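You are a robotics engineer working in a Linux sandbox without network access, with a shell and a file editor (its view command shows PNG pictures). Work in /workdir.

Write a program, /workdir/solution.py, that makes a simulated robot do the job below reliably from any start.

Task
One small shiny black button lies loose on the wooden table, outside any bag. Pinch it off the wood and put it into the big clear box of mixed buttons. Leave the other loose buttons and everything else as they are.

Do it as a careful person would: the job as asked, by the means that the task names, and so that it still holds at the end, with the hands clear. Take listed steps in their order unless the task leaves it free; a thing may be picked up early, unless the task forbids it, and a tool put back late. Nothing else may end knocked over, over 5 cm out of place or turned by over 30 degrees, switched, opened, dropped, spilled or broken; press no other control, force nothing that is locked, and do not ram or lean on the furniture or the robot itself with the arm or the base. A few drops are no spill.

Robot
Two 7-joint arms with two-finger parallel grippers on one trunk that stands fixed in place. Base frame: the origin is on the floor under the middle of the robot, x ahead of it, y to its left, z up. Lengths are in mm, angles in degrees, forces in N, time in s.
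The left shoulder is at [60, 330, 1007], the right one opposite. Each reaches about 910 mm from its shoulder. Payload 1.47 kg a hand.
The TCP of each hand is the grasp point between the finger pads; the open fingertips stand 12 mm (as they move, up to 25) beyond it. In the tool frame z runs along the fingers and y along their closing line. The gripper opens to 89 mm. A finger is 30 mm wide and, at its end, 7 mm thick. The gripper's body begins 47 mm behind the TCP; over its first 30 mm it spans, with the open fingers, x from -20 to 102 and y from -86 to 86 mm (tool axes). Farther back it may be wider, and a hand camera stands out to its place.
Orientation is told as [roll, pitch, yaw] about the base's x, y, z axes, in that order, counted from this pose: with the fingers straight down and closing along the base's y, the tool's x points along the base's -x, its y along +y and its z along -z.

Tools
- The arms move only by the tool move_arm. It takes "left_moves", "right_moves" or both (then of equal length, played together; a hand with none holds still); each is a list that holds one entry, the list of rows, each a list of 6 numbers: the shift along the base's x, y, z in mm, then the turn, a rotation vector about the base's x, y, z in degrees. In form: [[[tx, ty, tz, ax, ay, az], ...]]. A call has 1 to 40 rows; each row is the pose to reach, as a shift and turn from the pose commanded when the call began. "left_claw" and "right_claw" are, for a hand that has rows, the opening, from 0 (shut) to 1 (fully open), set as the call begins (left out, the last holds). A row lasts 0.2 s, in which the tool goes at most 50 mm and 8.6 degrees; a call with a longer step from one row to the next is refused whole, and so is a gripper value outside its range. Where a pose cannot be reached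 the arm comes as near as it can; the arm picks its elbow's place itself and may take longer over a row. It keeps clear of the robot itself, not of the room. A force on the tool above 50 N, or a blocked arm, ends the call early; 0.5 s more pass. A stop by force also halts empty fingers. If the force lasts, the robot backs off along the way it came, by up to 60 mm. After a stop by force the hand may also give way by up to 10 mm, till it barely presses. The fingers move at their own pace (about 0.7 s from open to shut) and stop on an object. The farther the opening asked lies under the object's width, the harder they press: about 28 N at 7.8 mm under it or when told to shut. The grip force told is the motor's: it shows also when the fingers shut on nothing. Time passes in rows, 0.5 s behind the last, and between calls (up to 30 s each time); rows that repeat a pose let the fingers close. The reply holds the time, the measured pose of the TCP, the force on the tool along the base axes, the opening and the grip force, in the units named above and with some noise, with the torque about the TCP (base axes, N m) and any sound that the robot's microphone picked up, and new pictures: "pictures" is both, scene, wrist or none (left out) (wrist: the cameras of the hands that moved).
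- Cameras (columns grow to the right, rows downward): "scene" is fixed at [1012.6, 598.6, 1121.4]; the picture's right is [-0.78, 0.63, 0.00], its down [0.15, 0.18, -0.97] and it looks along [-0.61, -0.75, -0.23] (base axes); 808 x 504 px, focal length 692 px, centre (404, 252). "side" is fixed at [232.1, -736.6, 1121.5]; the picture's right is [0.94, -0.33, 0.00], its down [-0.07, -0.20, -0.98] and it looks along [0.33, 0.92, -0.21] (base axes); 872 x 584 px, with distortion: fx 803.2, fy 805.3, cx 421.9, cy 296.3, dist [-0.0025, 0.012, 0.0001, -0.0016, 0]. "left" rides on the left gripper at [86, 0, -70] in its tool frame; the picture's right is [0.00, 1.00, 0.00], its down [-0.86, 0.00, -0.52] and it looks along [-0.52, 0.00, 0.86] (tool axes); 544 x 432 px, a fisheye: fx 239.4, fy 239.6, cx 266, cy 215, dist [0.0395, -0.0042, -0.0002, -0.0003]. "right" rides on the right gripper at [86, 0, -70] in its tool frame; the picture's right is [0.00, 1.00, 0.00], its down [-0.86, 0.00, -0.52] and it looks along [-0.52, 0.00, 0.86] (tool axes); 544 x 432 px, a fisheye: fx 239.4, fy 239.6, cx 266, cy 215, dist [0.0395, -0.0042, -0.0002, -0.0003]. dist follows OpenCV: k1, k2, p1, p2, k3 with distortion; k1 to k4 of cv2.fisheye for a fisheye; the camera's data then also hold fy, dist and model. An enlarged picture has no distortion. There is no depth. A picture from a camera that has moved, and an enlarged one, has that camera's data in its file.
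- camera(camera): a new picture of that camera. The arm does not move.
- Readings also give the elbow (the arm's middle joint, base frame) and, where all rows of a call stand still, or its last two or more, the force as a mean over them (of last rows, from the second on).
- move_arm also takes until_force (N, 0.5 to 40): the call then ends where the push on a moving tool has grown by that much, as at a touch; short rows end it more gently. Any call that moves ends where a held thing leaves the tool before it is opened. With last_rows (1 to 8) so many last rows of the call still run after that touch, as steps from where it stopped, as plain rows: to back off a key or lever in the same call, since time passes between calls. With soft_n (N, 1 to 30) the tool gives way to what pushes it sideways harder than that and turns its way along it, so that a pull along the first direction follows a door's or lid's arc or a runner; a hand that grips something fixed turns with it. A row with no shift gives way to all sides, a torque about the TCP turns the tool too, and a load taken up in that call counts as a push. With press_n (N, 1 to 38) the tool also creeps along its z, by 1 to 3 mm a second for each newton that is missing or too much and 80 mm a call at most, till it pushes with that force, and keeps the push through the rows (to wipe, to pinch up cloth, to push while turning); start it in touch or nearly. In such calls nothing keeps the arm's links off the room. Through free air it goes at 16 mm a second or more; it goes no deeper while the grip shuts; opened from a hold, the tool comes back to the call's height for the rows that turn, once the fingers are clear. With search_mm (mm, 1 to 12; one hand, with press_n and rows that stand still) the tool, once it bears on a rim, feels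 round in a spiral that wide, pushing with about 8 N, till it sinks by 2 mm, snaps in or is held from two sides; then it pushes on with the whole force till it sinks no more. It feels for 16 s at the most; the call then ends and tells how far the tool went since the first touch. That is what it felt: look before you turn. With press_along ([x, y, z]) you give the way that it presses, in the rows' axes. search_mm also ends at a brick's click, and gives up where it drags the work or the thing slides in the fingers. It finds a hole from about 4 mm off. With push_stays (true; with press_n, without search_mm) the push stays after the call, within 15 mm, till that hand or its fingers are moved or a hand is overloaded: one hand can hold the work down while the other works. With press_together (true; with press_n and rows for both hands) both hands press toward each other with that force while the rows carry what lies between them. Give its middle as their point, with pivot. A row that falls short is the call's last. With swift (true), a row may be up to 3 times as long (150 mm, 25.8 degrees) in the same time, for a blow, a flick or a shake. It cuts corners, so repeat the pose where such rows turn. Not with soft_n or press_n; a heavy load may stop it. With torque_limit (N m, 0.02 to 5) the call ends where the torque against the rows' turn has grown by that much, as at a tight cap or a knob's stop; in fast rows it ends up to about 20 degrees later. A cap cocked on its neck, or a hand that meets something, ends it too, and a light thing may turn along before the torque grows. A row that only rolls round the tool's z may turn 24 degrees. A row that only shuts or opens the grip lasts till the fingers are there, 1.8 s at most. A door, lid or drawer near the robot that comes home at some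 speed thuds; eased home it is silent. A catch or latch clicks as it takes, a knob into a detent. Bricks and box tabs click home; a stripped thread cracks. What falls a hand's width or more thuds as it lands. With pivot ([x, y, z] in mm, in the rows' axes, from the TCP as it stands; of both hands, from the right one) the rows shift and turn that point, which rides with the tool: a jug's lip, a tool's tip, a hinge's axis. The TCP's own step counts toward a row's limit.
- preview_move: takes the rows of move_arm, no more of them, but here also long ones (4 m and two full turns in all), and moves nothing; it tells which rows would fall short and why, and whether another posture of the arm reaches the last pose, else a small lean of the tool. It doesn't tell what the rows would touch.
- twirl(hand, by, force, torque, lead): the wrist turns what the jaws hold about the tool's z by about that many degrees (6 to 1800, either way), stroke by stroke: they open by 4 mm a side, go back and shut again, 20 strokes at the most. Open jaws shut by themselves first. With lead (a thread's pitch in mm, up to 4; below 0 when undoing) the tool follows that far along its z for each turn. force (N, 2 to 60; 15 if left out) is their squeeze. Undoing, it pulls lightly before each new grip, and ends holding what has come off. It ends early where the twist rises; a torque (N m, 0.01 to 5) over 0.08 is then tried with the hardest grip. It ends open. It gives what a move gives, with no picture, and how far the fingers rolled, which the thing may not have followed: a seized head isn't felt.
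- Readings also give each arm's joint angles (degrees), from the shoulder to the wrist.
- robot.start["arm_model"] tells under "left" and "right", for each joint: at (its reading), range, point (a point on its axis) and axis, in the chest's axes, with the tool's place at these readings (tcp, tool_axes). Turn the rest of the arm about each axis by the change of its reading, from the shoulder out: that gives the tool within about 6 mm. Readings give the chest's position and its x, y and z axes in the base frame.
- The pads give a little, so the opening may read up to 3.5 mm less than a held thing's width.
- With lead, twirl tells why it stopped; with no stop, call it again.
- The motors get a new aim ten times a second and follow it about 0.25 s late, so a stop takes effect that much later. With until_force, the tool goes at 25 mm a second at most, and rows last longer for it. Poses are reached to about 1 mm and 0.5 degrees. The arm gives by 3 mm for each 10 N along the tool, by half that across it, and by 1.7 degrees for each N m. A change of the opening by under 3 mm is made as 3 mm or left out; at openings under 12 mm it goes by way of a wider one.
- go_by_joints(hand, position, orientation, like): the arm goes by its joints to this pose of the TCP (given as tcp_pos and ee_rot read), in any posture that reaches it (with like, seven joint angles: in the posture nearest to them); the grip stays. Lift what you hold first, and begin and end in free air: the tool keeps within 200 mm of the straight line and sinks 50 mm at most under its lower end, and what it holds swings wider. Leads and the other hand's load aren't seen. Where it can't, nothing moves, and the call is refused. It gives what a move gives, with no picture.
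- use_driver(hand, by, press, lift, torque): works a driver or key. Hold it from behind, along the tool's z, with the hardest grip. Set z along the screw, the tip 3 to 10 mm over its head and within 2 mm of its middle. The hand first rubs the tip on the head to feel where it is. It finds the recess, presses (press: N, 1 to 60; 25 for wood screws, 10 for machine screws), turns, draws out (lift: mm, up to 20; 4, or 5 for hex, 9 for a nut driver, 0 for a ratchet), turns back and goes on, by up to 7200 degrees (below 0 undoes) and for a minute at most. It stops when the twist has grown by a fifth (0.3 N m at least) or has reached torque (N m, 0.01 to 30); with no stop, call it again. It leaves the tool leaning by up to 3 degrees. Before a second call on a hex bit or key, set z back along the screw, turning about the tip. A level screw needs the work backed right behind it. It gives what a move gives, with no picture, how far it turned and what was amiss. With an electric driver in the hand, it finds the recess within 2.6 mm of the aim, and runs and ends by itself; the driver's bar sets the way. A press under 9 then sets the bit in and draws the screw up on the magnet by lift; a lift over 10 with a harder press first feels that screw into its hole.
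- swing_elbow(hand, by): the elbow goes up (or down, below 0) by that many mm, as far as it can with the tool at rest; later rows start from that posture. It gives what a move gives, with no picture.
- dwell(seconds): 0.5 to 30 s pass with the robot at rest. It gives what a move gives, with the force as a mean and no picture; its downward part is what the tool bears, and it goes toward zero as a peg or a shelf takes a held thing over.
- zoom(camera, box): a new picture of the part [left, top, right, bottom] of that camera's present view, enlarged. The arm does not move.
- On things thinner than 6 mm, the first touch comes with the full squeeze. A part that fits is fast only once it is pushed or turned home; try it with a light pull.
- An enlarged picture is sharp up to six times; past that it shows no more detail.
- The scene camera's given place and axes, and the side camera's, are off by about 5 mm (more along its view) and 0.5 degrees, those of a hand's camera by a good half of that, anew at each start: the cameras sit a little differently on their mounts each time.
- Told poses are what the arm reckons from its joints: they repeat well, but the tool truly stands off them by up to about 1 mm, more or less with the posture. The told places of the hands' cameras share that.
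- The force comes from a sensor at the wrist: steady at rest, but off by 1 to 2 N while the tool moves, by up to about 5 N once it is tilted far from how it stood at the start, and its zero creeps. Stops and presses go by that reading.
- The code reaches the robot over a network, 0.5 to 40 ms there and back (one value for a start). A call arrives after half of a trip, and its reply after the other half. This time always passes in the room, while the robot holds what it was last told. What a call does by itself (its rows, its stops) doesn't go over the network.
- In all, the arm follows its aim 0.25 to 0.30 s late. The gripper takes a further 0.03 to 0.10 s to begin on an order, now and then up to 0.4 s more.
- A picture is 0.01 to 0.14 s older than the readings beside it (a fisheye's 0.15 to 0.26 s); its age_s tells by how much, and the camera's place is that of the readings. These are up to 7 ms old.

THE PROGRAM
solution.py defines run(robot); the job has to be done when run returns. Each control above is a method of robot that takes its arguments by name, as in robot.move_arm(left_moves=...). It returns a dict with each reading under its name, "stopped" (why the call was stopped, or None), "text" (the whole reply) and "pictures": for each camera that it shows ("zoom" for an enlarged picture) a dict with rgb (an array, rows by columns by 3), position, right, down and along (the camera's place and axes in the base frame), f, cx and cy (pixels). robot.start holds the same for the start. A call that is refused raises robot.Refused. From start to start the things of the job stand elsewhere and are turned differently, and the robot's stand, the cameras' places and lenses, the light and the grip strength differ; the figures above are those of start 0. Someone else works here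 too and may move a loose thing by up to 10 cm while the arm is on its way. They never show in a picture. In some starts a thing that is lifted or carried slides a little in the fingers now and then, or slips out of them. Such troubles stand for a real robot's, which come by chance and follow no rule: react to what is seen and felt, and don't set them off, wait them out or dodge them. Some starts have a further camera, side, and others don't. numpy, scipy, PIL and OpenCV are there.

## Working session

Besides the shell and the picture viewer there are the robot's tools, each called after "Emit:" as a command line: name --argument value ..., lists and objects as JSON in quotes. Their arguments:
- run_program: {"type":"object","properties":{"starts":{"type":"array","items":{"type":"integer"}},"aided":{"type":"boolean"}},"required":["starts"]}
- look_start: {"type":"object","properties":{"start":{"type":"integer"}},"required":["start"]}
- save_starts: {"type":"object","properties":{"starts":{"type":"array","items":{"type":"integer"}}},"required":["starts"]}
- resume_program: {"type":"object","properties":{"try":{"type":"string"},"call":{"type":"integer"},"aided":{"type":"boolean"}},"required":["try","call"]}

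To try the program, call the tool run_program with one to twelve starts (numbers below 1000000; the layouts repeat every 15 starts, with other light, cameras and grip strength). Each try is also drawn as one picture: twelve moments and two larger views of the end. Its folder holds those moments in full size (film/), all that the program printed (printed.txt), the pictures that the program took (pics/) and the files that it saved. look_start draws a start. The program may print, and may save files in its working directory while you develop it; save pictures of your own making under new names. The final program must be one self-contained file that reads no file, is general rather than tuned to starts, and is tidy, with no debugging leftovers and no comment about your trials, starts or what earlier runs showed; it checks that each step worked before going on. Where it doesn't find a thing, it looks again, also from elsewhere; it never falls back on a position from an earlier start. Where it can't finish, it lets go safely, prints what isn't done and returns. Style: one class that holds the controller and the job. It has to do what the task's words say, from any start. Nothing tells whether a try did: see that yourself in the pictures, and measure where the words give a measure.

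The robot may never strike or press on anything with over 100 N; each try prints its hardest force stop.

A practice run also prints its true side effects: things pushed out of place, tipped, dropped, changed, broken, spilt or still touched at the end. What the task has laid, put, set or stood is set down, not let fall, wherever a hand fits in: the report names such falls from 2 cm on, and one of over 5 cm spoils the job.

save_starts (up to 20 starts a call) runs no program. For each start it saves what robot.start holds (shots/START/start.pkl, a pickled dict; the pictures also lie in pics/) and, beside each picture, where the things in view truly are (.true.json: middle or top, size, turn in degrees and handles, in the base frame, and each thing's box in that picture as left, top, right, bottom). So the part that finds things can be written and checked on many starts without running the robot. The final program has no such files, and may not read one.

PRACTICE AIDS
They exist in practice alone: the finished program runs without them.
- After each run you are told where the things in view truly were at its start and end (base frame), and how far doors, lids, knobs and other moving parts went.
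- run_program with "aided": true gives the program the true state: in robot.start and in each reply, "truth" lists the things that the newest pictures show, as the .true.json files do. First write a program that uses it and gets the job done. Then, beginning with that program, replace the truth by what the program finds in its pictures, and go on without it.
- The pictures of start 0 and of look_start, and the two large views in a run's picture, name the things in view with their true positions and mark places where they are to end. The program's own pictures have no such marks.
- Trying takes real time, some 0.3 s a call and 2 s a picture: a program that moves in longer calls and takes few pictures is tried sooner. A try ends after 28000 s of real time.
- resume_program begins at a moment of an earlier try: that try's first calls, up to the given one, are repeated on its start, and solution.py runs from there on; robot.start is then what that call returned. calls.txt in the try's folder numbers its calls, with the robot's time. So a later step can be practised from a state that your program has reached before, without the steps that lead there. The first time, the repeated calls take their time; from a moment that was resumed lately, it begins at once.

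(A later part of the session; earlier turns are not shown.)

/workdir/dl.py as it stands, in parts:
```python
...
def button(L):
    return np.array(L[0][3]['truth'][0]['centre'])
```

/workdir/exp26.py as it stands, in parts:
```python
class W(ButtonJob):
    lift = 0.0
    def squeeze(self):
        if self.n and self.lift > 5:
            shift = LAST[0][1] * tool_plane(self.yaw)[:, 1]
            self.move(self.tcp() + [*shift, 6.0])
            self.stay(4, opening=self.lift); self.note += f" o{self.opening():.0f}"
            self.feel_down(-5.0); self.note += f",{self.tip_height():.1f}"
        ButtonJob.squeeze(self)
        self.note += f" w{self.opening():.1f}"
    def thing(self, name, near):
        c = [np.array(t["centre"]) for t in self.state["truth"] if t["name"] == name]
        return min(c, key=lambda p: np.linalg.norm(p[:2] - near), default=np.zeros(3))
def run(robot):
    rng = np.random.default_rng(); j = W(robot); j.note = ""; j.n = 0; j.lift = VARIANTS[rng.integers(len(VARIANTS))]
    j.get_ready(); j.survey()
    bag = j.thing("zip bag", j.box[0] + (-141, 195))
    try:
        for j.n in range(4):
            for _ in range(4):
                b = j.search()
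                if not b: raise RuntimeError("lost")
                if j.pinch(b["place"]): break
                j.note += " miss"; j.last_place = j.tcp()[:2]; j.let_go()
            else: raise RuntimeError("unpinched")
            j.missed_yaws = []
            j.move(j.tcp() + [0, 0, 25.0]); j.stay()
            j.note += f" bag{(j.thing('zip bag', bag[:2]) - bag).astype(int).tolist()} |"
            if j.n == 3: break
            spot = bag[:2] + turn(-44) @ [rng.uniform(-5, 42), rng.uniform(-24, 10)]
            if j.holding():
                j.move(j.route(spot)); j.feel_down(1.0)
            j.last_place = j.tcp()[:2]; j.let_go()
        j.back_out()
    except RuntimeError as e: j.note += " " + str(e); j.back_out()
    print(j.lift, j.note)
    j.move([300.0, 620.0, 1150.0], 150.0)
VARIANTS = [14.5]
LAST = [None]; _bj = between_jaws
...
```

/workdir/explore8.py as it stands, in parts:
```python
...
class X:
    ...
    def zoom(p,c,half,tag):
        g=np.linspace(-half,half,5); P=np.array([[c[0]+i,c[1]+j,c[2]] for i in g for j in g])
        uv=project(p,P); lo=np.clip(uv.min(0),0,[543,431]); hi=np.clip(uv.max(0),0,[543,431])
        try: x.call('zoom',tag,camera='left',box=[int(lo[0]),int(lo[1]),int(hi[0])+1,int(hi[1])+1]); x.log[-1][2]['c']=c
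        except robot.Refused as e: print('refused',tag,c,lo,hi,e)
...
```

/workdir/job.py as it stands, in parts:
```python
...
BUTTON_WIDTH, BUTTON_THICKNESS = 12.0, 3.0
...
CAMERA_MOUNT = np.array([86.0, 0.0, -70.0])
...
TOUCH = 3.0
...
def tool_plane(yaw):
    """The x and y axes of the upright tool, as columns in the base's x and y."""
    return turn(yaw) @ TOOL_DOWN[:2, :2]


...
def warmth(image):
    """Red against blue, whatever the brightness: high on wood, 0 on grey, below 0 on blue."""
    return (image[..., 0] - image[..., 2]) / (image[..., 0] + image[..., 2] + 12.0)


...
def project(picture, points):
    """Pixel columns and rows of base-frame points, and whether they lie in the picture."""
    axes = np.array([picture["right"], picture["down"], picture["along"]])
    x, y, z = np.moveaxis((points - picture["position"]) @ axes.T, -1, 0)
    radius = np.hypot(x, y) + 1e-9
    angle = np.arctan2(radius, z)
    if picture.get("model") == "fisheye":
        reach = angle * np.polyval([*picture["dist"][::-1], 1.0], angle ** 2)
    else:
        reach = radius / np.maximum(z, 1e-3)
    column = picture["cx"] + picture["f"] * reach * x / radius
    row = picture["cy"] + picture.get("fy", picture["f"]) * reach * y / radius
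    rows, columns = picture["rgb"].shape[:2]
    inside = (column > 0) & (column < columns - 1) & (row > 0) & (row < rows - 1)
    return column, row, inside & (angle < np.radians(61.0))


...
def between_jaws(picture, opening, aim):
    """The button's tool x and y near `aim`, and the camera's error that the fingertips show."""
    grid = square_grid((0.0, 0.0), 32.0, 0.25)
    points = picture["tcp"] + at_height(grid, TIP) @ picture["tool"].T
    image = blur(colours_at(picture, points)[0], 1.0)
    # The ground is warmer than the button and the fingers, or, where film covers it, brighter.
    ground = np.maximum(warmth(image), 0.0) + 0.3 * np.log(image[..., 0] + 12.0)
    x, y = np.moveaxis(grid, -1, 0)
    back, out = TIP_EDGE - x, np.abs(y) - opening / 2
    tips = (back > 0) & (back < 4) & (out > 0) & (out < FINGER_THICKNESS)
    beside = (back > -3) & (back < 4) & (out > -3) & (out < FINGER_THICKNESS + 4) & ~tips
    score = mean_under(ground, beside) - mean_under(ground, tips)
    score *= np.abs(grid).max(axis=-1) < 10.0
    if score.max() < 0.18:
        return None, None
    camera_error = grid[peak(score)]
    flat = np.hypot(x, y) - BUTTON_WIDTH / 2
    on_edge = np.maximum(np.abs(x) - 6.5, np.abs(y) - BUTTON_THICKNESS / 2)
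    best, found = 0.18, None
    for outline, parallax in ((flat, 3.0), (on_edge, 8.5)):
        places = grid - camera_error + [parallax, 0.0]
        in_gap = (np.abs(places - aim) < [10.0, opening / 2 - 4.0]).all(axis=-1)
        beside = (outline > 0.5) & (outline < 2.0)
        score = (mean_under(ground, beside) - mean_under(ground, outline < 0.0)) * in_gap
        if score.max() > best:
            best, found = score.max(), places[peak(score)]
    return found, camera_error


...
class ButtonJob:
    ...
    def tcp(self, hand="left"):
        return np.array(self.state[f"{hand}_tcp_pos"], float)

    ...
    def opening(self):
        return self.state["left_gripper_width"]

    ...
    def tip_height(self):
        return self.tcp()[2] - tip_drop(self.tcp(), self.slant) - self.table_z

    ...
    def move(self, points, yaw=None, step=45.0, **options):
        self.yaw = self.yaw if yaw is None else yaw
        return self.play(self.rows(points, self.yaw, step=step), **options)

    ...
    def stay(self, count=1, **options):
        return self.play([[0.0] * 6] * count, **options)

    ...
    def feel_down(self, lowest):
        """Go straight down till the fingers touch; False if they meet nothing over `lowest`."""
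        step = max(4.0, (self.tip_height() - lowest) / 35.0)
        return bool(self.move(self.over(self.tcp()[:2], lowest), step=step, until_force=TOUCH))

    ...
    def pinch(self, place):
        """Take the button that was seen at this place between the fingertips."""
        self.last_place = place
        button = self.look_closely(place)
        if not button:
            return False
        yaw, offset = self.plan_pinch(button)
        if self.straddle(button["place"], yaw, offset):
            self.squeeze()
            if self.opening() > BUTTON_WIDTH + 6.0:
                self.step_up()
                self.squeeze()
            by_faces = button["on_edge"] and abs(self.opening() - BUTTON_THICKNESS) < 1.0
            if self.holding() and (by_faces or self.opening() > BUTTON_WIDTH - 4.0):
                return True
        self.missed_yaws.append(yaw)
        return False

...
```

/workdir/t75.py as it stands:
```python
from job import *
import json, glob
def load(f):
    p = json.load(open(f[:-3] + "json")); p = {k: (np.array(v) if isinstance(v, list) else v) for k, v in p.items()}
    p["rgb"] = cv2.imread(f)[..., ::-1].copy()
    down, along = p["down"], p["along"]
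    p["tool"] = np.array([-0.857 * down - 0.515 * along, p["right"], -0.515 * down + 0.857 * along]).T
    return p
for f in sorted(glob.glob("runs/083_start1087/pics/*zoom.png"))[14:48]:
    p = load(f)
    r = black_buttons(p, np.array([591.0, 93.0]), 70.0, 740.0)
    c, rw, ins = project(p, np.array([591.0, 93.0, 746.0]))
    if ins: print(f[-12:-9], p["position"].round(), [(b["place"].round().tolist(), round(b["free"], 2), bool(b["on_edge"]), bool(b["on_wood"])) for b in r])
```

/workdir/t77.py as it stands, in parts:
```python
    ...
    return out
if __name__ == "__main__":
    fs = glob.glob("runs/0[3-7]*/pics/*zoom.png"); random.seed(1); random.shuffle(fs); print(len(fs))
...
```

View /workdir/v/m.png

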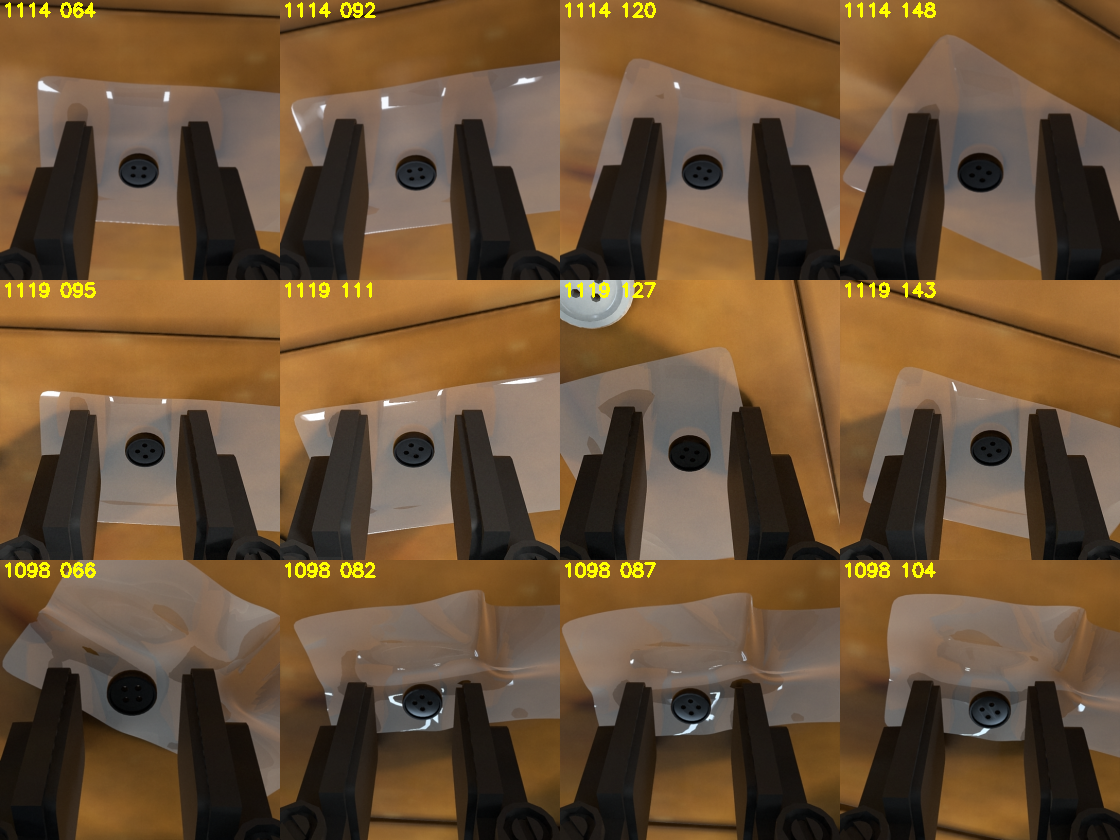

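```bash
cd /workdir && cat > t79.py <<'E'
import glob, json, sys, random, numpy as np, cv2
from multiprocessing import Pool
cv2.setNumThreads(1)
src = open("job.py").read()
src = src.replace("    if score.max() < 0.18:\n        return None, None\n", "    S.append(score.max())\n").replace("best, found = 0.18, None", "best, found = 0.0, None").replace("    return found, camera_error\n", "    S.append(best)\n    return found, camera_error\n")
src = src.replace("ground = np.maximum(warmth(image), 0.0) + 0.3 * np.log(image[..., 0] + 12.0)", "ground = G[0] * np.maximum(warmth(image), 0.0) + G[1] * np.log(image[..., 0] + 12.0)")
S = []; G = [1, 0.3]
exec(src)
exec(open("t75.py").read().split("for f in sorted")[0].replace("from job import *", ""))
def one(f):
    p = load(f); p["tcp"] = p["position"] - p["tool"] @ CAMERA_MOUNT; out = []
    for g in ((1, 0.3), (1, 0.6), (0.3, 0.6)):
        G[:] = g; S.clear(); found, err = between_jaws(p, 24.0, np.zeros(2)); out.append([*S, *(found if found is not None else [99, 99]), *err])
    return np.array(out)
def lows(pat):
    out = []
    for f in sorted(glob.glob(pat)):
        j = json.load(open(f[:-3] + "json"))
        if j["position"][2] < 845 and j["along"][2] < -0.8: out.append(f)
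    return out
if __name__ == "__main__":
    np.set_printoptions(precision=2, suppress=True, linewidth=200)
    for name, fs in (("film", lows("runs/08[56]*/pics/*zoom.png")), ("usual", lows("runs/0[5-7]*/pics/*zoom.png"))):
        R = np.array(Pool().map(one, fs)); print(name, len(fs))
        for k in range(3):
            d = np.abs(R[:, k, 2:4] - R[:, 0, 2:4]).max(1); ok = (R[:, 0, :2] > 0.18).all(1)
            print(k, "tips pct", np.percentile(R[:, k, 0], [0, 5, 20, 50]), "button pct", np.percentile(R[:, k, 1], [0, 5, 20, 50]), "ok", ok.sum(), "diff>1.5:", (d[ok] > 1.5).sum(), "not ok:", (d[~ok] > 1.5).sum())
        if name == "film":
            for f, r in zip(fs, R):
                if (r[0, :2] < 0.18).any(): print(f[14:18], f[-12:-9], r[0], r[1])
E
python3 t79.py
```

```text
film 150
0 tips pct [0.15 0.18 0.23 0.32] button pct [0.04 0.25 0.33 0.39] ok 140 diff>1.5: 0 not ok: 0
1 tips pct [0.33 0.38 0.45 0.52] button pct [0.05 0.36 0.49 0.62] ok 140 diff>1.5: 5 not ok: 0
2 tips pct [0.31 0.34 0.39 0.45] button pct [0.04 0.27 0.35 0.49] ok 140 diff>1.5: 21 not ok: 2
1098 066 [ 0.17  0.46  8.    0.5   0.   -2.25] [ 0.43  0.83  8.25  0.5   0.   -2.25]
1098 104 [ 0.16  0.28  4.75  0.75  0.25 -1.  ] [ 0.4   0.47  5.    1.5   0.25 -1.75]
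1099 153 [0.24 0.04 9.75 7.5  1.   3.  ] [0.48 0.05 9.75 7.5  1.   3.  ]
1114 064 [ 0.16  0.39 -4.5   0.25  1.5  -1.25] [ 0.34  0.61 -4.25  0.    1.25 -1.  ]
1114 092 [ 0.18  0.39 -5.5   1.5   1.25 -1.  ] [ 0.36  0.61 -5.5   1.25  1.25 -0.75]
1114 120 [ 0.15  0.4  -6.   -2.    1.5  -1.  ] [ 0.33  0.64 -5.75 -2.    1.25 -1.  ]
1114 148 [ 0.16  0.45 -5.75 -3.75  1.75 -0.5 ] [ 0.35  0.75 -5.5  -3.5   1.5  -0.75]
1119 046 [ 0.34  0.1   5.75 -7.75 -1.75 -1.  ] [ 0.49  0.12  5.5  -7.75 -1.75 -1.25]
1119 095 [ 0.18  0.43 -0.75  2.5  -2.   -0.5 ] [ 0.36  0.7  -1.    2.5  -1.75 -0.5 ]
1119 127 [ 0.18  0.5  -3.    0.5  -1.5   0.  ] [ 0.37  0.86 -2.5   0.75 -1.75 -0.25]
usual 285
0 tips pct [0.25 0.29 0.36 0.4 ] button pct [0.09 0.32 0.37 0.41] ok 283 diff>1.5: 0 not ok: 0
1 tips pct [0.38 0.46 0.53 0.58] button pct [0.07 0.43 0.49 0.55] ok 283 diff>1.5: 1 not ok: 0
2 tips pct [0.28 0.34 0.39 0.42] button pct [0.04 0.27 0.32 0.36] ok 283 diff>1.5: 22 not ok: 1
```

```bash
cd /workdir && python3 - <<'E'
s = open("job.py").read()
s = s.replace("    if score.max() < 0.18:\n        return None, None", "    if score.max() < 0.1:\n        return None, None")
s = s.replace('''            by_faces = button["on_edge"] and abs(self.opening() - BUTTON_THICKNESS) < 1.0
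''', '''            # A grip by its faces will do on bare wood; elsewhere it may have caught a bag too.
            by_faces = (button["on_edge"] and button["on_wood"]
                        and abs(self.opening() - BUTTON_THICKNESS) < 1.0)
''')
open("job.py", "w").write(s)
s = open("exp26.py").read()
a, b = s.index("    def squeeze(self):"), s.index("    def thing(")
s = s[:a] + '''    def squeeze(self):
        gap, force = self.lift if self.n else (0, TOUCH)
        if gap:
            shift = LAST[0][1] * tool_plane(self.yaw)[:, 1]
            self.move(self.tcp() + [*shift, 6.0])
            self.stay(4, opening=gap); self.feel_down(-5.0)
        press = {"press_n": force, "press_along": [0.0, 0.0, -1.0]}
        self.note += f" h{self.tip_height():.1f}"
        self.stay(4, **press); self.note += f">{self.tip_height():.1f}"
        self.stay(4, opening=0.0, **press)
        self.note += f" w{self.opening():.1f}"
''' + s[b:]
s = s.replace("VARIANTS = [14.5]", "VARIANTS = [(0, 12.0), (15, 12.0)]").replace("rng.uniform(-5, 42), rng.uniform(-24, 10)", "rng.uniform(0, 30), rng.uniform(-18, 5)")
open("exp27.py", "w").write(s)
E
cat job.py exp27.py > solution.py
```

```text
(no output)
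```

Emit:
run_program --starts '[1144,1128,1132,1134,1136,1139,1140,1143]' --aided true

```text
start 1144: the program ran to its end; ended at 122 s after 108 calls; force stops 0; side effects: none; picture: runs/087_start1144/film.png
truly, at the start (base frame, mm): small button middle [474.0, 209.0, 741.0], turned -42.0 degrees; button box middle [722.0, -71.0, 779.0], turned -44.0 degrees; baseball cap middle [578.0, 316.0, 768.0]
truly, at the end (base frame, mm): small button middle [592.0, 104.0, 742.0], turned 102.0 degrees; button box middle [722.0, -71.0, 779.0], turned -44.0 degrees
(15, 12.0)  h0.0>0.0 w12.0 bag[0, 0, 0] | h-0.1>-0.3 w12.0 bag[0, 0, 0] | h1.2>1.0 w12.0 bag[5, -7, 0] | h1.0>0.9 w12.0 bag[3, -3, 0] |

start 1128: the program ran to its end; ended at 306 s after 292 calls; force stops 0; side effects: none; picture: runs/087_start1128/film.png
truly, at the start (base frame, mm): small button middle [439.0, 176.0, 741.0], turned 110.0 degrees; button box middle [687.0, -35.0, 779.0], turned -44.0 degrees; baseball cap middle [542.0, 352.0, 768.0]; large button middle [573.0, 79.0, 742.0], turned 52.0 degrees; zip bag middle [546.0, 160.0, 740.0]; large button middle [590.0, 107.0, 742.0], turned 12.0 degrees; large button middle [616.0, 122.0, 742.0], turned -28.0 degrees; small button middle [656.0, 144.0, 741.0], turned 79.0 degrees; zip bag middle [716.0, 244.0, 741.0]; zip bag middle [685.0, 169.0, 741.0]; zip bag middle [716.0, 227.0, 740.0]; zip bag middle [748.0, 271.0, 742.0]; large button middle [743.0, 75.0, 742.0], turned 110.0 degrees; bag of a few white buttons middle [767.0, 320.0, 743.0], turned -45.0 degrees
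truly, at the end (base frame, mm): small button middle [554.0, 139.0, 742.0], turned -22.0 degrees; button box middle [687.0, -35.0, 779.0], turned -44.0 degrees
(15, 12.0)  h0.1>0.0 w11.9 bag[0, 0, 0] | h1.0>0.7 w11.9 bag[-6, 5, 2] | h1.2>0.1 w0.0 miss h0.9>0.5 w0.0 miss h1.0>0.6 w0.0 miss h1.1>0.7 w2.6 bag[1, 7, 2] | h1.1>1.2 w0.0 miss h0.0>-0.1 w11.6 bag[8, 14, 2] |

start 1132: the program ran to its end; ended at 288 s after 300 calls; force stops 0; side effects: none; picture: runs/087_start1132/film.png
truly, at the start (base frame, mm): small button middle [407.0, 206.0, 741.0], turned -171.0 degrees; button box middle [722.0, -71.0, 779.0], turned -44.0 degrees; baseball cap middle [578.0, 316.0, 768.0]; zip bag middle [581.0, 124.0, 740.0]; large button middle [625.0, 71.0, 742.0], turned 12.0 degrees; large button middle [608.0, 43.0, 742.0], turned 52.0 degrees; large button middle [652.0, 87.0, 742.0], turned -28.0 degrees
truly, at the end (base frame, mm): small button middle [638.0, 88.0, 741.0], turned 70.0 degrees; button box middle [722.0, -71.0, 779.0], turned -44.0 degrees
(0, 12.0)  h0.0>0.0 w11.8 bag[0, 0, 0] | h1.0>0.6 w3.0 miss miss h0.0>-0.1 w11.5 bag[0, 4, 5] | h0.1>-0.1 w11.8 bag[5, 8, 6] | h1.2>0.4 w3.0 miss miss h3.8>3.5 w0.0 miss h0.9>0.0 w0.0 miss unpinched

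start 1134: the program ran to its end; ended at 83 s after 123 calls; force stops 0; side effects: button black on the floor; button black was dropped, not set down; small button was let fall 76 cm into its place; picture: runs/087_start1134/film.png
truly, at the start (base frame, mm): small button middle [421.0, 159.0, 741.0], turned 60.0 degrees; button box middle [722.0, -71.0, 779.0], turned -44.0 degrees; large button middle [608.0, 43.0, 742.0], turned 52.0 degrees; baseball cap middle [578.0, 316.0, 768.0]
truly, at the end (base frame, mm): small button middle [478.0, 171.0, 1.0], turned 23.0 degrees; button box middle [722.0, -71.0, 779.0], turned -44.0 degrees
(15, 12.0)  h0.0>-0.1 w12.0 bag[0, 0, 0] | lost

start 1136: the program ran to its end; ended at 201 s after 177 calls; force stops 0; side effects: none; picture: runs/087_start1136/film.png
truly, at the start (base frame, mm): small button middle [455.0, 189.0, 741.0], turned 50.0 degrees; button box middle [722.0, -70.0, 779.0], turned -44.0 degrees; baseball cap middle [577.0, 317.0, 768.0]; zip bag middle [581.0, 124.0, 740.0]; large button middle [608.0, 44.0, 742.0], turned 52.0 degrees; large button middle [625.0, 71.0, 742.0], turned 12.0 degrees; large button middle [652.0, 87.0, 742.0], turned -28.0 degrees
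truly, at the end (base frame, mm): small button middle [591.0, 132.0, 744.0], turned 127.0 degrees; button box middle [722.0, -70.0, 779.0], turned -44.0 degrees
(15, 12.0)  h0.0>0.0 w12.0 bag[0, 0, 0] | h1.2>1.3 w0.0 miss h1.2>0.9 w12.0 bag[-6, 8, 2] | h1.2>1.0 w2.3 miss h1.3>1.1 w11.6 bag[-5, 8, 1] | h1.5>1.0 w12.0 bag[-6, 11, 1] |

start 1139: the program ran to its end; ended at 153 s after 135 calls; force stops 0; side effects: none; picture: runs/087_start1139/film.png
truly, at the start (base frame, mm): small button middle [421.0, 186.0, 741.0], turned -65.0 degrees; button box middle [722.0, -70.0, 779.0], turned -44.0 degrees; baseball cap middle [577.0, 317.0, 768.0]; large button middle [608.0, 44.0, 742.0], turned 52.0 degrees; zip bag middle [581.0, 124.0, 740.0]
truly, at the end (base frame, mm): small button middle [584.0, 139.0, 747.0], turned 15.0 degrees; button box middle [722.0, -70.0, 779.0], turned -44.0 degrees
(15, 12.0)  h0.0>0.0 w12.0 bag[0, 0, 0] | h1.0>0.8 w2.9 miss h1.2>0.9 w2.9 miss h1.1>1.0 w2.9 miss h1.3>1.1 w2.9 miss unpinched

start 1140: the program ran to its end; ended at 109 s after 161 calls; force stops 1, the hardest at 50 N; side effects: none; picture: runs/087_start1140/film.png
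truly, at the start (base frame, mm): small button middle [443.0, 163.0, 741.0], turned 13.0 degrees; button box middle [652.0, -71.0, 779.0], turned -44.0 degrees; large button middle [538.0, 43.0, 742.0], turned 52.0 degrees; baseball cap middle [507.0, 316.0, 768.0]; large button middle [554.0, 71.0, 742.0], turned 12.0 degrees; large button middle [581.0, 87.0, 742.0], turned -28.0 degrees; zip bag middle [511.0, 124.0, 740.0]; small button middle [621.0, 108.0, 741.0], turned 79.0 degrees; large button middle [708.0, 39.0, 742.0], turned 110.0 degrees; zip bag middle [649.0, 133.0, 741.0]
truly, at the end (base frame, mm): small button middle [511.0, 104.0, 741.0], turned 5.0 degrees; button box middle [652.0, -71.0, 779.0], turned -44.0 degrees
(15, 12.0)  h-0.1>-0.1 w12.0 bag[0, 0, 0] | h1.3>0.9 w0.0 miss lost

start 1143: the program ran to its end; ended at 220 s after 200 calls; force stops 0; side effects: none; picture: runs/087_start1143/film.png
truly, at the start (base frame, mm): small button middle [439.0, 176.0, 741.0], turned 110.0 degrees; button box middle [687.0, -35.0, 779.0], turned -44.0 degrees; zip bag middle [546.0, 160.0, 740.0]; baseball cap middle [542.0, 352.0, 768.0]; large button middle [590.0, 107.0, 742.0], turned 12.0 degrees; large button middle [573.0, 79.0, 742.0], turned 52.0 degrees; large button middle [616.0, 122.0, 742.0], turned -28.0 degrees; small button middle [656.0, 144.0, 741.0], turned 79.0 degrees; zip bag middle [685.0, 169.0, 741.0]; zip bag middle [716.0, 227.0, 740.0]; zip bag middle [716.0, 244.0, 741.0]; zip bag middle [741.0, 159.0, 743.0]; zip bag middle [748.0, 271.0, 742.0]
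truly, at the end (base frame, mm): small button middle [577.0, 157.0, 742.0], turned -64.0 degrees; button box middle [687.0, -35.0, 779.0], turned -44.0 degrees
(0, 12.0)  h0.0>-0.1 w12.0 bag[0, 0, 0] | miss h1.1>0.8 w2.8 miss h1.1>1.0 w12.0 bag[6, -4, 4] | miss miss h1.0>0.8 w12.0 bag[-1, -5, 4] | h1.0>0.7 w11.5 bag[-2, -7, 4] |
```

```bash
cd /workdir && cp job.py job_v14.py && cp job.py solution.py && awk 'length > 100' job.py; python3 -m pyflakes job.py 2>&1 | head; diff job_v13.py job.py
```

```text
python3.13: No module named pyflakes
55c55
< SETTLING = 30.0  # seconds that the heap is given to come to rest
---
> SETTLING = 12.0  # seconds for which the heap has to lie still
199a200,206
> def has_stirred(pair, centre, z):
>     """Whether anything near this place has moved between two pictures from the same pose."""
>     points = at_height(square_grid(centre, 50.0, 1.0), z)
>     a, b = (blur(colours_at(picture, points)[0], 1.5) for picture in pair)
>     return np.abs(a / a.mean(axis=(0, 1)) - b / b.mean(axis=(0, 1))).max() > 0.35
> 
> 
246a254,255
>         # Where it mirrors the wood it is brown, but darker than a shadow and wider than a seam.
>         body |= morph(body | (spot & (patch[..., 0] < 0.3 * around[0])), cv2.MORPH_OPEN, 6.0 / step)
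274c283
<     if score.max() < 0.18:
---
>     if score.max() < 0.1:
640,642c649,650
<     def pinch(self, button):
<         """Look at the button from straight above, then take it between the fingertips."""
<         self.last_place = place = button["place"]
---
>     def look_closely(self, place):
>         """The button near this place as seen from above it, or from a little aside; or None."""
644,648c652,665
<         aside = place - CAMERA_MOUNT[0] * tool_plane(self.yaw)[:, 0]
<         self.travel(self.over(aside, HOVER), opening=OPENING)
<         buttons = [seen for seen in self.buttons_on_table(self.look(), place, 70.0)
<                    if np.linalg.norm(seen["place"] - place) < 30.0]
<         if not buttons:
---
>         for aside in ([0.0, 0.0], [-30.0, 30.0], [-30.0, -30.0]):
>             camera = tool_plane(self.yaw) @ (CAMERA_MOUNT[:2] + aside)
>             self.travel(self.over(place - camera, HOVER), opening=OPENING)
>             buttons = [seen for seen in self.buttons_on_table(self.look(), place, 70.0)
>                        if np.linalg.norm(seen["place"] - place) < 30.0]
>             if buttons:
>                 return max(buttons, key=lambda seen: seen["free"])
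>         return None
> 
>     def pinch(self, place):
>         """Take the button that was seen at this place between the fingertips."""
>         self.last_place = place
>         button = self.look_closely(place)
>         if not button:
650d666
<         button = max(buttons, key=lambda seen: seen["free"])
657c673,675
<             by_faces = button["on_edge"] and abs(self.opening() - BUTTON_THICKNESS) < 1.0
---
>             # A grip by its faces will do on bare wood; elsewhere it may have caught a bag too.
>             by_faces = (button["on_edge"] and button["on_wood"]
>                         and abs(self.opening() - BUTTON_THICKNESS) < 1.0)
762,764c780,783
<         # Barely open, the fingers cover the button, so it can't hop out as the heap gives way.
<         self.stay(opening=BUTTON_WIDTH + 5.0)
<         self.take(self.robot.dwell(seconds=SETTLING / 3))
---
>         self.move(self.tcp() + [0.0, 0.0, BUTTON_THICKNESS + 1.0], opening=BUTTON_WIDTH + 5.0)
>         # A heap that gives way can flick the button up, so the nearly shut fingers cover it.
>         self.stay(opening=BUTTON_WIDTH / 2)
>         self.take(self.robot.dwell(seconds=SETTLING))
768,771c787,794
<         """Draw the hand back, let all come to rest and see that the button has stayed in."""
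<         self.look_from(self.lookouts[1])
<         self.take(self.robot.dwell(seconds=SETTLING))
<         return not any(map(self.is_loose, self.scan(self.look()))) and not self.thud
---
>         """Draw the hand back, watch the heap come to rest and see that the button has stayed in."""
>         picture = self.look_from(self.lookouts[1])
>         for _ in range(5):
>             self.take(self.robot.dwell(seconds=SETTLING))
>             before, picture = picture, self.look()
>             if not has_stirred((before, picture), self.last_place, self.seen_z + self.heap_top):
>                 break
>         return not any(map(self.is_loose, self.scan(picture))) and not self.thud
791c814
<             placed = self.pinch(button) and self.carry() and self.set_down()
---
>             placed = self.pinch(button["place"]) and self.carry() and self.set_down()
```

Emit:
run_program --starts '[260,261,262,263,264,265,266,267,268,269,270,271]'

```text
start 260: the program ran to its end; ended at 167 s after 124 calls; force stops 1, the hardest at 50 N; side effects: none; picture: runs/088_start260/film.png
truly, at the start (base frame, mm): small button middle [415.0, 275.0, 741.0], turned 134.0 degrees; button box middle [722.0, 0.0, 779.0], turned -44.0 degrees; baseball cap middle [578.0, 387.0, 768.0]; zip bag middle [581.0, 195.0, 740.0]; large button middle [608.0, 114.0, 742.0], turned 52.0 degrees; large button middle [625.0, 142.0, 742.0], turned 12.0 degrees
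truly, at the end (base frame, mm): small button middle [697.0, -4.0, 794.0], turned 108.0 degrees; button box middle [722.0, 0.0, 779.0], turned -44.0 degrees; zip bag middle [581.0, 195.0, 740.0]; large button middle [608.0, 114.0, 742.0], turned 52.0 degrees; large button middle [625.0, 142.0, 742.0], turned 12.0 degrees; large button middle [652.0, 157.0, 742.0], turned -28.0 degrees; small button middle [692.0, 179.0, 741.0], turned 79.0 degrees; baseball cap middle [578.0, 387.0, 768.0]; zip bag middle [720.0, 204.0, 741.0]; zip bag middle [776.0, 194.0, 743.0]; zip bag middle [752.0, 262.0, 740.0]; large button middle [778.0, 110.0, 742.0], turned 110.0 degrees; zip bag middle [752.0, 279.0, 741.0]; bag of large cream buttons middle [822.0, 154.0, 753.0], turned -45.0 degrees; zip bag middle [784.0, 306.0, 742.0]; bag of blue buttons middle [839.0, 187.0, 746.0], turned -45.0 degrees
Done: the black button is set down in the box.

start 261: the program ran to its end; ended at 99 s after 66 calls; force stops 0; side effects: none; picture: runs/088_start261/film.png
truly, at the start (base frame, mm): small button middle [641.0, 251.0, 741.0], turned 159.0 degrees; button box middle [687.0, -35.0, 779.0], turned -44.0 degrees; baseball cap middle [542.0, 352.0, 768.0]; zip bag middle [546.0, 160.0, 740.0]; large button middle [573.0, 79.0, 742.0], turned 52.0 degrees; large button middle [590.0, 107.0, 742.0], turned 12.0 degrees; large button middle [616.0, 122.0, 742.0], turned -28.0 degrees; small button middle [656.0, 144.0, 741.0], turned 79.0 degrees
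truly, at the end (base frame, mm): small button middle [650.0, -30.0, 793.0], turned -139.0 degrees; button box middle [687.0, -35.0, 779.0], turned -44.0 degrees; zip bag middle [546.0, 160.0, 740.0]; large button middle [590.0, 107.0, 742.0], turned 12.0 degrees; large button middle [573.0, 79.0, 742.0], turned 52.0 degrees; large button middle [616.0, 122.0, 742.0], turned -28.0 degrees; small button middle [656.0, 144.0, 741.0], turned 79.0 degrees; baseball cap middle [542.0, 352.0, 768.0]; zip bag middle [685.0, 169.0, 741.0]; zip bag middle [716.0, 227.0, 740.0]; zip bag middle [716.0, 244.0, 741.0]; zip bag middle [741.0, 159.0, 743.0]; large button middle [743.0, 75.0, 742.0], turned 110.0 degrees; bag of large cream buttons middle [787.0, 119.0, 753.0], turned -45.0 degrees; zip bag middle [748.0, 271.0, 742.0]; bag of blue buttons middle [804.0, 152.0, 746.0], turned -45.0 degrees
Done: the black button is set down in the box.

start 262: the program ran to its end; ended at 80 s after 52 calls; force stops 0; side effects: none; picture: runs/088_start262/film.png
truly, at the start (base frame, mm): small button middle [407.0, 206.0, 741.0], turned -171.0 degrees; button box middle [722.0, -71.0, 779.0], turned -44.0 degrees; baseball cap middle [578.0, 316.0, 768.0]; large button middle [608.0, 43.0, 742.0], turned 52.0 degrees; zip bag middle [581.0, 124.0, 740.0]; large button middle [625.0, 71.0, 742.0], turned 12.0 degrees; large button middle [652.0, 87.0, 742.0], turned -28.0 degrees
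truly, at the end (base frame, mm): small button middle [690.0, -61.0, 792.0], turned 170.0 degrees; button box middle [722.0, -71.0, 779.0], turned -44.0 degrees; zip bag middle [581.0, 124.0, 740.0]; baseball cap middle [578.0, 316.0, 768.0]; large button middle [625.0, 71.0, 742.0], turned 12.0 degrees; large button middle [608.0, 43.0, 742.0], turned 52.0 degrees; large button middle [652.0, 87.0, 742.0], turned -28.0 degrees; small button middle [692.0, 108.0, 741.0], turned 79.0 degrees; zip bag middle [720.0, 133.0, 741.0]; zip bag middle [752.0, 191.0, 740.0]; zip bag middle [752.0, 209.0, 741.0]; zip bag middle [776.0, 124.0, 743.0]; zip bag middle [784.0, 235.0, 742.0]; large button middle [778.0, 39.0, 742.0], turned 110.0 degrees; bag of large cream buttons middle [822.0, 83.0, 753.0], turned -45.0 degrees; bag of a few white buttons middle [803.0, 285.0, 743.0], turned -45.0 degrees
Done: the black button is set down in the box.

start 263: the program ran to its end; ended at 296 s after 532 calls; force stops 0; side effects: button black on the floor; picture: runs/088_start263/film.png
truly, at the start (base frame, mm): small button middle [450.0, 275.0, 741.0], turned -94.0 degrees; button box middle [722.0, 0.0, 779.0], turned -44.0 degrees; baseball cap middle [578.0, 387.0, 768.0]; zip bag middle [581.0, 195.0, 740.0]; large button middle [625.0, 142.0, 742.0], turned 12.0 degrees; large button middle [608.0, 114.0, 742.0], turned 52.0 degrees; large button middle [652.0, 157.0, 742.0], turned -28.0 degrees; small button middle [692.0, 179.0, 741.0], turned 79.0 degrees
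truly, at the end (base frame, mm): small button middle [19.0, 22.0, 1.0], turned -20.0 degrees; button box middle [722.0, 0.0, 779.0], turned -44.0 degrees; large button middle [606.0, 114.0, 742.0], turned 52.0 degrees; large button middle [625.0, 142.0, 742.0], turned 12.0 degrees; zip bag middle [581.0, 195.0, 740.0]; large button middle [652.0, 157.0, 742.0], turned -28.0 degrees; small button middle [692.0, 179.0, 741.0], turned 79.0 degrees; large button middle [778.0, 110.0, 742.0], turned 110.0 degrees; zip bag middle [720.0, 204.0, 741.0]
Not done: the black button is not set down in the box, since no loose black button was found on the table.

start 264: the program ran to its end; ended at 136 s after 97 calls; force stops 0; side effects: small button was let fall 2 cm into its place; picture: runs/088_start264/film.png
truly, at the start (base frame, mm): small button middle [421.0, 159.0, 741.0], turned 60.0 degrees; button box middle [722.0, -70.0, 779.0], turned -44.0 degrees; baseball cap middle [577.0, 317.0, 768.0]; zip bag middle [581.0, 124.0, 740.0]; large button middle [625.0, 71.0, 742.0], turned 12.0 degrees; large button middle [608.0, 44.0, 742.0], turned 52.0 degrees; large button middle [652.0, 87.0, 742.0], turned -28.0 degrees
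truly, at the end (base frame, mm): small button middle [687.0, -65.0, 792.0], turned -39.0 degrees; button box middle [722.0, -70.0, 779.0], turned -44.0 degrees; zip bag middle [581.0, 124.0, 740.0]; baseball cap middle [577.0, 317.0, 768.0]; large button middle [625.0, 71.0, 742.0], turned 12.0 degrees; large button middle [608.0, 44.0, 742.0], turned 52.0 degrees; large button middle [652.0, 87.0, 742.0], turned -28.0 degrees; small button middle [692.0, 109.0, 741.0], turned 79.0 degrees; zip bag middle [720.0, 133.0, 741.0]; zip bag middle [752.0, 191.0, 740.0]; zip bag middle [752.0, 209.0, 741.0]; zip bag middle [776.0, 124.0, 743.0]; zip bag middle [783.0, 235.0, 742.0]; large button middle [778.0, 40.0, 742.0], turned 110.0 degrees; bag of large cream buttons middle [822.0, 84.0, 753.0], turned -45.0 degrees; bag of a few white buttons middle [802.0, 285.0, 743.0], turned -45.0 degrees
Done: the black button is set down in the box.

start 265: the program ran to its end; ended at 62 s after 44 calls; force stops 0; side effects: small button was let fall 2 cm into its place; picture: runs/088_start265/film.png
truly, at the start (base frame, mm): small button middle [428.0, 274.0, 741.0], turned 79.0 degrees; button box middle [722.0, 0.0, 779.0], turned -44.0 degrees; baseball cap middle [577.0, 387.0, 768.0]; zip bag middle [581.0, 195.0, 740.0]; large button middle [608.0, 114.0, 742.0], turned 52.0 degrees; large button middle [625.0, 142.0, 742.0], turned 12.0 degrees; large button middle [652.0, 158.0, 742.0], turned -28.0 degrees
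truly, at the end (base frame, mm): small button middle [688.0, 20.0, 792.0], turned 41.0 degrees; button box middle [722.0, 0.0, 779.0], turned -44.0 degrees; zip bag middle [581.0, 195.0, 740.0]; large button middle [608.0, 114.0, 742.0], turned 52.0 degrees; large button middle [625.0, 142.0, 742.0], turned 12.0 degrees; large button middle [652.0, 158.0, 742.0], turned -28.0 degrees; small button middle [692.0, 179.0, 741.0], turned 79.0 degrees; baseball cap middle [577.0, 387.0, 768.0]; zip bag middle [720.0, 204.0, 741.0]; zip bag middle [776.0, 195.0, 743.0]; large button middle [778.0, 110.0, 742.0], turned 110.0 degrees; zip bag middle [752.0, 262.0, 740.0]; zip bag middle [752.0, 280.0, 741.0]; bag of large cream buttons middle [822.0, 154.0, 753.0], turned -45.0 degrees; zip bag middle [783.0, 306.0, 742.0]; bag of blue buttons middle [839.0, 188.0, 746.0], turned -45.0 degrees
Not set down: the black button slipped out over the box. It is nowhere on the table, so it should lie in the box.

start 266: the program ran to its end; ended at 80 s after 52 calls; force stops 0; side effects: none; picture: runs/088_start266/film.png
truly, at the start (base frame, mm): small button middle [455.0, 189.0, 741.0], turned 50.0 degrees; button box middle [722.0, -70.0, 779.0], turned -44.0 degrees; baseball cap middle [577.0, 317.0, 768.0]; zip bag middle [581.0, 124.0, 740.0]
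truly, at the end (base frame, mm): small button middle [686.0, -65.0, 793.0], turned 73.0 degrees; button box middle [722.0, -70.0, 779.0], turned -44.0 degrees; zip bag middle [581.0, 124.0, 740.0]; baseball cap middle [577.0, 317.0, 768.0]; large button middle [625.0, 71.0, 742.0], turned 12.0 degrees; large button middle [608.0, 44.0, 742.0], turned 52.0 degrees; large button middle [652.0, 87.0, 742.0], turned -28.0 degrees; small button middle [692.0, 109.0, 741.0], turned 79.0 degrees; zip bag middle [720.0, 133.0, 741.0]; zip bag middle [752.0, 191.0, 740.0]; zip bag middle [752.0, 209.0, 741.0]; zip bag middle [776.0, 124.0, 743.0]; zip bag middle [783.0, 235.0, 742.0]; large button middle [778.0, 40.0, 742.0], turned 110.0 degrees; bag of large cream buttons middle [822.0, 84.0, 753.0], turned -45.0 degrees; bag of a few white buttons middle [802.0, 285.0, 743.0], turned -45.0 degrees
Done: the black button is set down in the box.

start 267: the program ran to its end; ended at 74 s after 47 calls; force stops 0; side effects: none; picture: runs/088_start267/film.png
truly, at the start (base frame, mm): small button middle [538.0, 53.0, 741.0], turned -79.0 degrees; button box middle [722.0, -70.0, 779.0], turned -44.0 degrees; zip bag middle [581.0, 124.0, 740.0]; baseball cap middle [577.0, 317.0, 768.0]; large button middle [608.0, 44.0, 742.0], turned 52.0 degrees; large button middle [625.0, 71.0, 742.0], turned 12.0 degrees
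truly, at the end (base frame, mm): small button middle [685.0, -67.0, 793.0], turned -102.0 degrees; button box middle [722.0, -70.0, 779.0], turned -44.0 degrees; zip bag middle [581.0, 124.0, 740.0]; baseball cap middle [577.0, 317.0, 768.0]; large button middle [625.0, 71.0, 742.0], turned 12.0 degrees; large button middle [608.0, 44.0, 742.0], turned 52.0 degrees; large button middle [652.0, 87.0, 742.0], turned -28.0 degrees; small button middle [692.0, 109.0, 741.0], turned 79.0 degrees; zip bag middle [720.0, 133.0, 741.0]; zip bag middle [752.0, 191.0, 740.0]; zip bag middle [752.0, 209.0, 741.0]; zip bag middle [776.0, 124.0, 743.0]; zip bag middle [783.0, 235.0, 742.0]; large button middle [778.0, 40.0, 742.0], turned 110.0 degrees; bag of large cream buttons middle [822.0, 84.0, 753.0], turned -45.0 degrees; bag of a few white buttons middle [802.0, 285.0, 743.0], turned -45.0 degrees
Done: the black button is set down in the box.

start 268: the program ran to its end; ended at 88 s after 52 calls; force stops 0; side effects: small button was let fall 4 cm into its place; picture: runs/088_start268/film.png
truly, at the start (base frame, mm): small button middle [401.0, 169.0, 741.0], turned -130.0 degrees; button box middle [687.0, -106.0, 779.0], turned -44.0 degrees; large button middle [573.0, 8.0, 742.0], turned 52.0 degrees; baseball cap middle [542.0, 281.0, 768.0]; large button middle [590.0, 36.0, 742.0], turned 12.0 degrees; zip bag middle [546.0, 89.0, 740.0]; large button middle [616.0, 52.0, 742.0], turned -28.0 degrees
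truly, at the end (base frame, mm): small button middle [623.0, -65.0, 783.0], turned -147.0 degrees; button box middle [687.0, -106.0, 779.0], turned -44.0 degrees; baseball cap middle [542.0, 281.0, 768.0]; zip bag middle [546.0, 89.0, 740.0]; large button middle [590.0, 36.0, 742.0], turned 12.0 degrees; large button middle [616.0, 52.0, 742.0], turned -28.0 degrees; large button middle [573.0, 8.0, 742.0], turned 52.0 degrees; small button middle [656.0, 73.0, 741.0], turned 79.0 degrees; zip bag middle [685.0, 98.0, 741.0]; zip bag middle [716.0, 174.0, 741.0]; zip bag middle [716.0, 156.0, 740.0]; zip bag middle [741.0, 89.0, 743.0]; zip bag middle [748.0, 200.0, 742.0]; bag of a few white buttons middle [767.0, 250.0, 743.0], turned -45.0 degrees; large button middle [743.0, 4.0, 742.0], turned 110.0 degrees; bag of large cream buttons middle [787.0, 48.0, 753.0], turned -45.0 degrees
Not set down: the black button slipped out over the box. It is nowhere on the table, so it should lie in the box.

start 269: the program ran to its end; ended at 104 s after 53 calls; force stops 0; side effects: none; picture: runs/088_start269/film.png
truly, at the start (base frame, mm): small button middle [421.0, 186.0, 741.0], turned -65.0 degrees; button box middle [722.0, -71.0, 779.0], turned -44.0 degrees; baseball cap middle [578.0, 316.0, 768.0]; zip bag middle [581.0, 124.0, 740.0]; large button middle [625.0, 71.0, 742.0], turned 12.0 degrees; large button middle [608.0, 43.0, 742.0], turned 52.0 degrees; large button middle [652.0, 87.0, 742.0], turned -28.0 degrees; small button middle [692.0, 108.0, 741.0], turned 79.0 degrees; zip bag middle [720.0, 133.0, 741.0]; zip bag middle [752.0, 209.0, 741.0]; zip bag middle [752.0, 191.0, 740.0]; zip bag middle [784.0, 235.0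, 742.0]; zip bag middle [776.0, 124.0, 743.0]
truly, at the end (base frame, mm): small button middle [721.0, -98.0, 795.0], turned -98.0 degrees; button box middle [722.0, -71.0, 779.0], turned -44.0 degrees; zip bag middle [581.0, 124.0, 740.0]; baseball cap middle [578.0, 316.0, 768.0]; large button middle [625.0, 71.0, 742.0], turned 12.0 degrees; large button middle [608.0, 43.0, 742.0], turned 52.0 degrees; large button middle [652.0, 87.0, 742.0], turned -28.0 degrees; small button middle [692.0, 108.0, 741.0], turned 79.0 degrees; zip bag middle [720.0, 133.0, 741.0]; zip bag middle [752.0, 191.0, 740.0]; zip bag middle [752.0, 209.0, 741.0]; zip bag middle [776.0, 124.0, 743.0]; zip bag middle [784.0, 235.0, 742.0]; large button middle [778.0, 39.0, 742.0], turned 110.0 degrees; bag of large cream buttons middle [822.0, 83.0, 753.0], turned -45.0 degrees; bag of a few white buttons middle [803.0, 285.0, 743.0], turned -45.0 degrees
Done: the black button is set down in the box.

start 270: the program ran to its end; ended at 80 s after 52 calls; force stops 0; side effects: none; picture: runs/088_start270/film.png
truly, at the start (base frame, mm): small button middle [443.0, 164.0, 741.0], turned 13.0 degrees; button box middle [652.0, -70.0, 779.0], turned -44.0 degrees; large button middle [538.0, 44.0, 742.0], turned 52.0 degrees; baseball cap middle [507.0, 317.0, 768.0]; large button middle [554.0, 71.0, 742.0], turned 12.0 degrees; large button middle [581.0, 87.0, 742.0], turned -28.0 degrees; zip bag middle [511.0, 124.0, 740.0]; small button middle [621.0, 109.0, 741.0], turned 79.0 degrees; large button middle [708.0, 40.0, 742.0], turned 110.0 degrees; zip bag middle [649.0, 133.0, 741.0]
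truly, at the end (base frame, mm): small button middle [616.0, -64.0, 793.0], turned 110.0 degrees; button box middle [652.0, -70.0, 779.0], turned -44.0 degrees; zip bag middle [511.0, 124.0, 740.0]; large button middle [581.0, 87.0, 742.0], turned -28.0 degrees; large button middle [554.0, 71.0, 742.0], turned 12.0 degrees; baseball cap middle [507.0, 317.0, 768.0]; small button middle [621.0, 109.0, 741.0], turned 79.0 degrees; large button middle [538.0, 44.0, 742.0], turned 52.0 degrees; zip bag middle [649.0, 133.0, 741.0]; zip bag middle [681.0, 191.0, 740.0]; zip bag middle [681.0, 209.0, 741.0]; zip bag middle [705.0, 124.0, 743.0]; zip bag middle [713.0, 235.0, 742.0]; large button middle [708.0, 40.0, 742.0], turned 110.0 degrees; bag of large cream buttons middle [751.0, 84.0, 753.0], turned -45.0 degrees; bag of blue buttons middle [769.0, 117.0, 746.0], turned -45.0 degrees
Done: the black button is set down in the box.

start 271: the program ran to its end; ended at 74 s after 47 calls; force stops 0; side effects: none; picture: runs/088_start271/film.png
truly, at the start (base frame, mm): small button middle [395.0, 206.0, 741.0], turned 1.0 degrees; button box middle [652.0, -71.0, 779.0], turned -44.0 degrees; baseball cap middle [507.0, 316.0, 768.0]; zip bag middle [511.0, 124.0, 740.0]; large button middle [538.0, 43.0, 742.0], turned 52.0 degrees; large button middle [554.0, 71.0, 742.0], turned 12.0 degrees; large button middle [581.0, 87.0, 742.0], turned -28.0 degrees; small button middle [621.0, 108.0, 741.0], turned 79.0 degrees; zip bag middle [649.0, 133.0, 741.0]; zip bag middle [681.0, 209.0, 741.0]; zip bag middle [681.0, 191.0, 740.0]; large button middle [708.0, 39.0, 742.0], turned 110.0 degrees; zip bag middle [713.0, 235.0, 742.0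]; zip bag middle [705.0, 124.0, 743.0]
truly, at the end (base frame, mm): small button middle [614.0, -68.0, 792.0], turned 117.0 degrees; button box middle [652.0, -71.0, 779.0], turned -44.0 degrees; zip bag middle [511.0, 124.0, 740.0]; large button middle [581.0, 87.0, 742.0], turned -28.0 degrees; large button middle [554.0, 71.0, 742.0], turned 12.0 degrees; baseball cap middle [507.0, 316.0, 768.0]; small button middle [621.0, 108.0, 741.0], turned 79.0 degrees; large button middle [538.0, 43.0, 742.0], turned 52.0 degrees; zip bag middle [649.0, 133.0, 741.0]; zip bag middle [681.0, 191.0, 740.0]; zip bag middle [681.0, 209.0, 741.0]; zip bag middle [705.0, 124.0, 743.0]; zip bag middle [713.0, 235.0, 742.0]; large button middle [708.0, 39.0, 742.0], turned 110.0 degrees; bag of large cream buttons middle [751.0, 83.0, 753.0], turned -45.0 degrees; bag of blue buttons middle [769.0, 117.0, 746.0], turned -45.0 degrees
Done: the black button is set down in the box.
```

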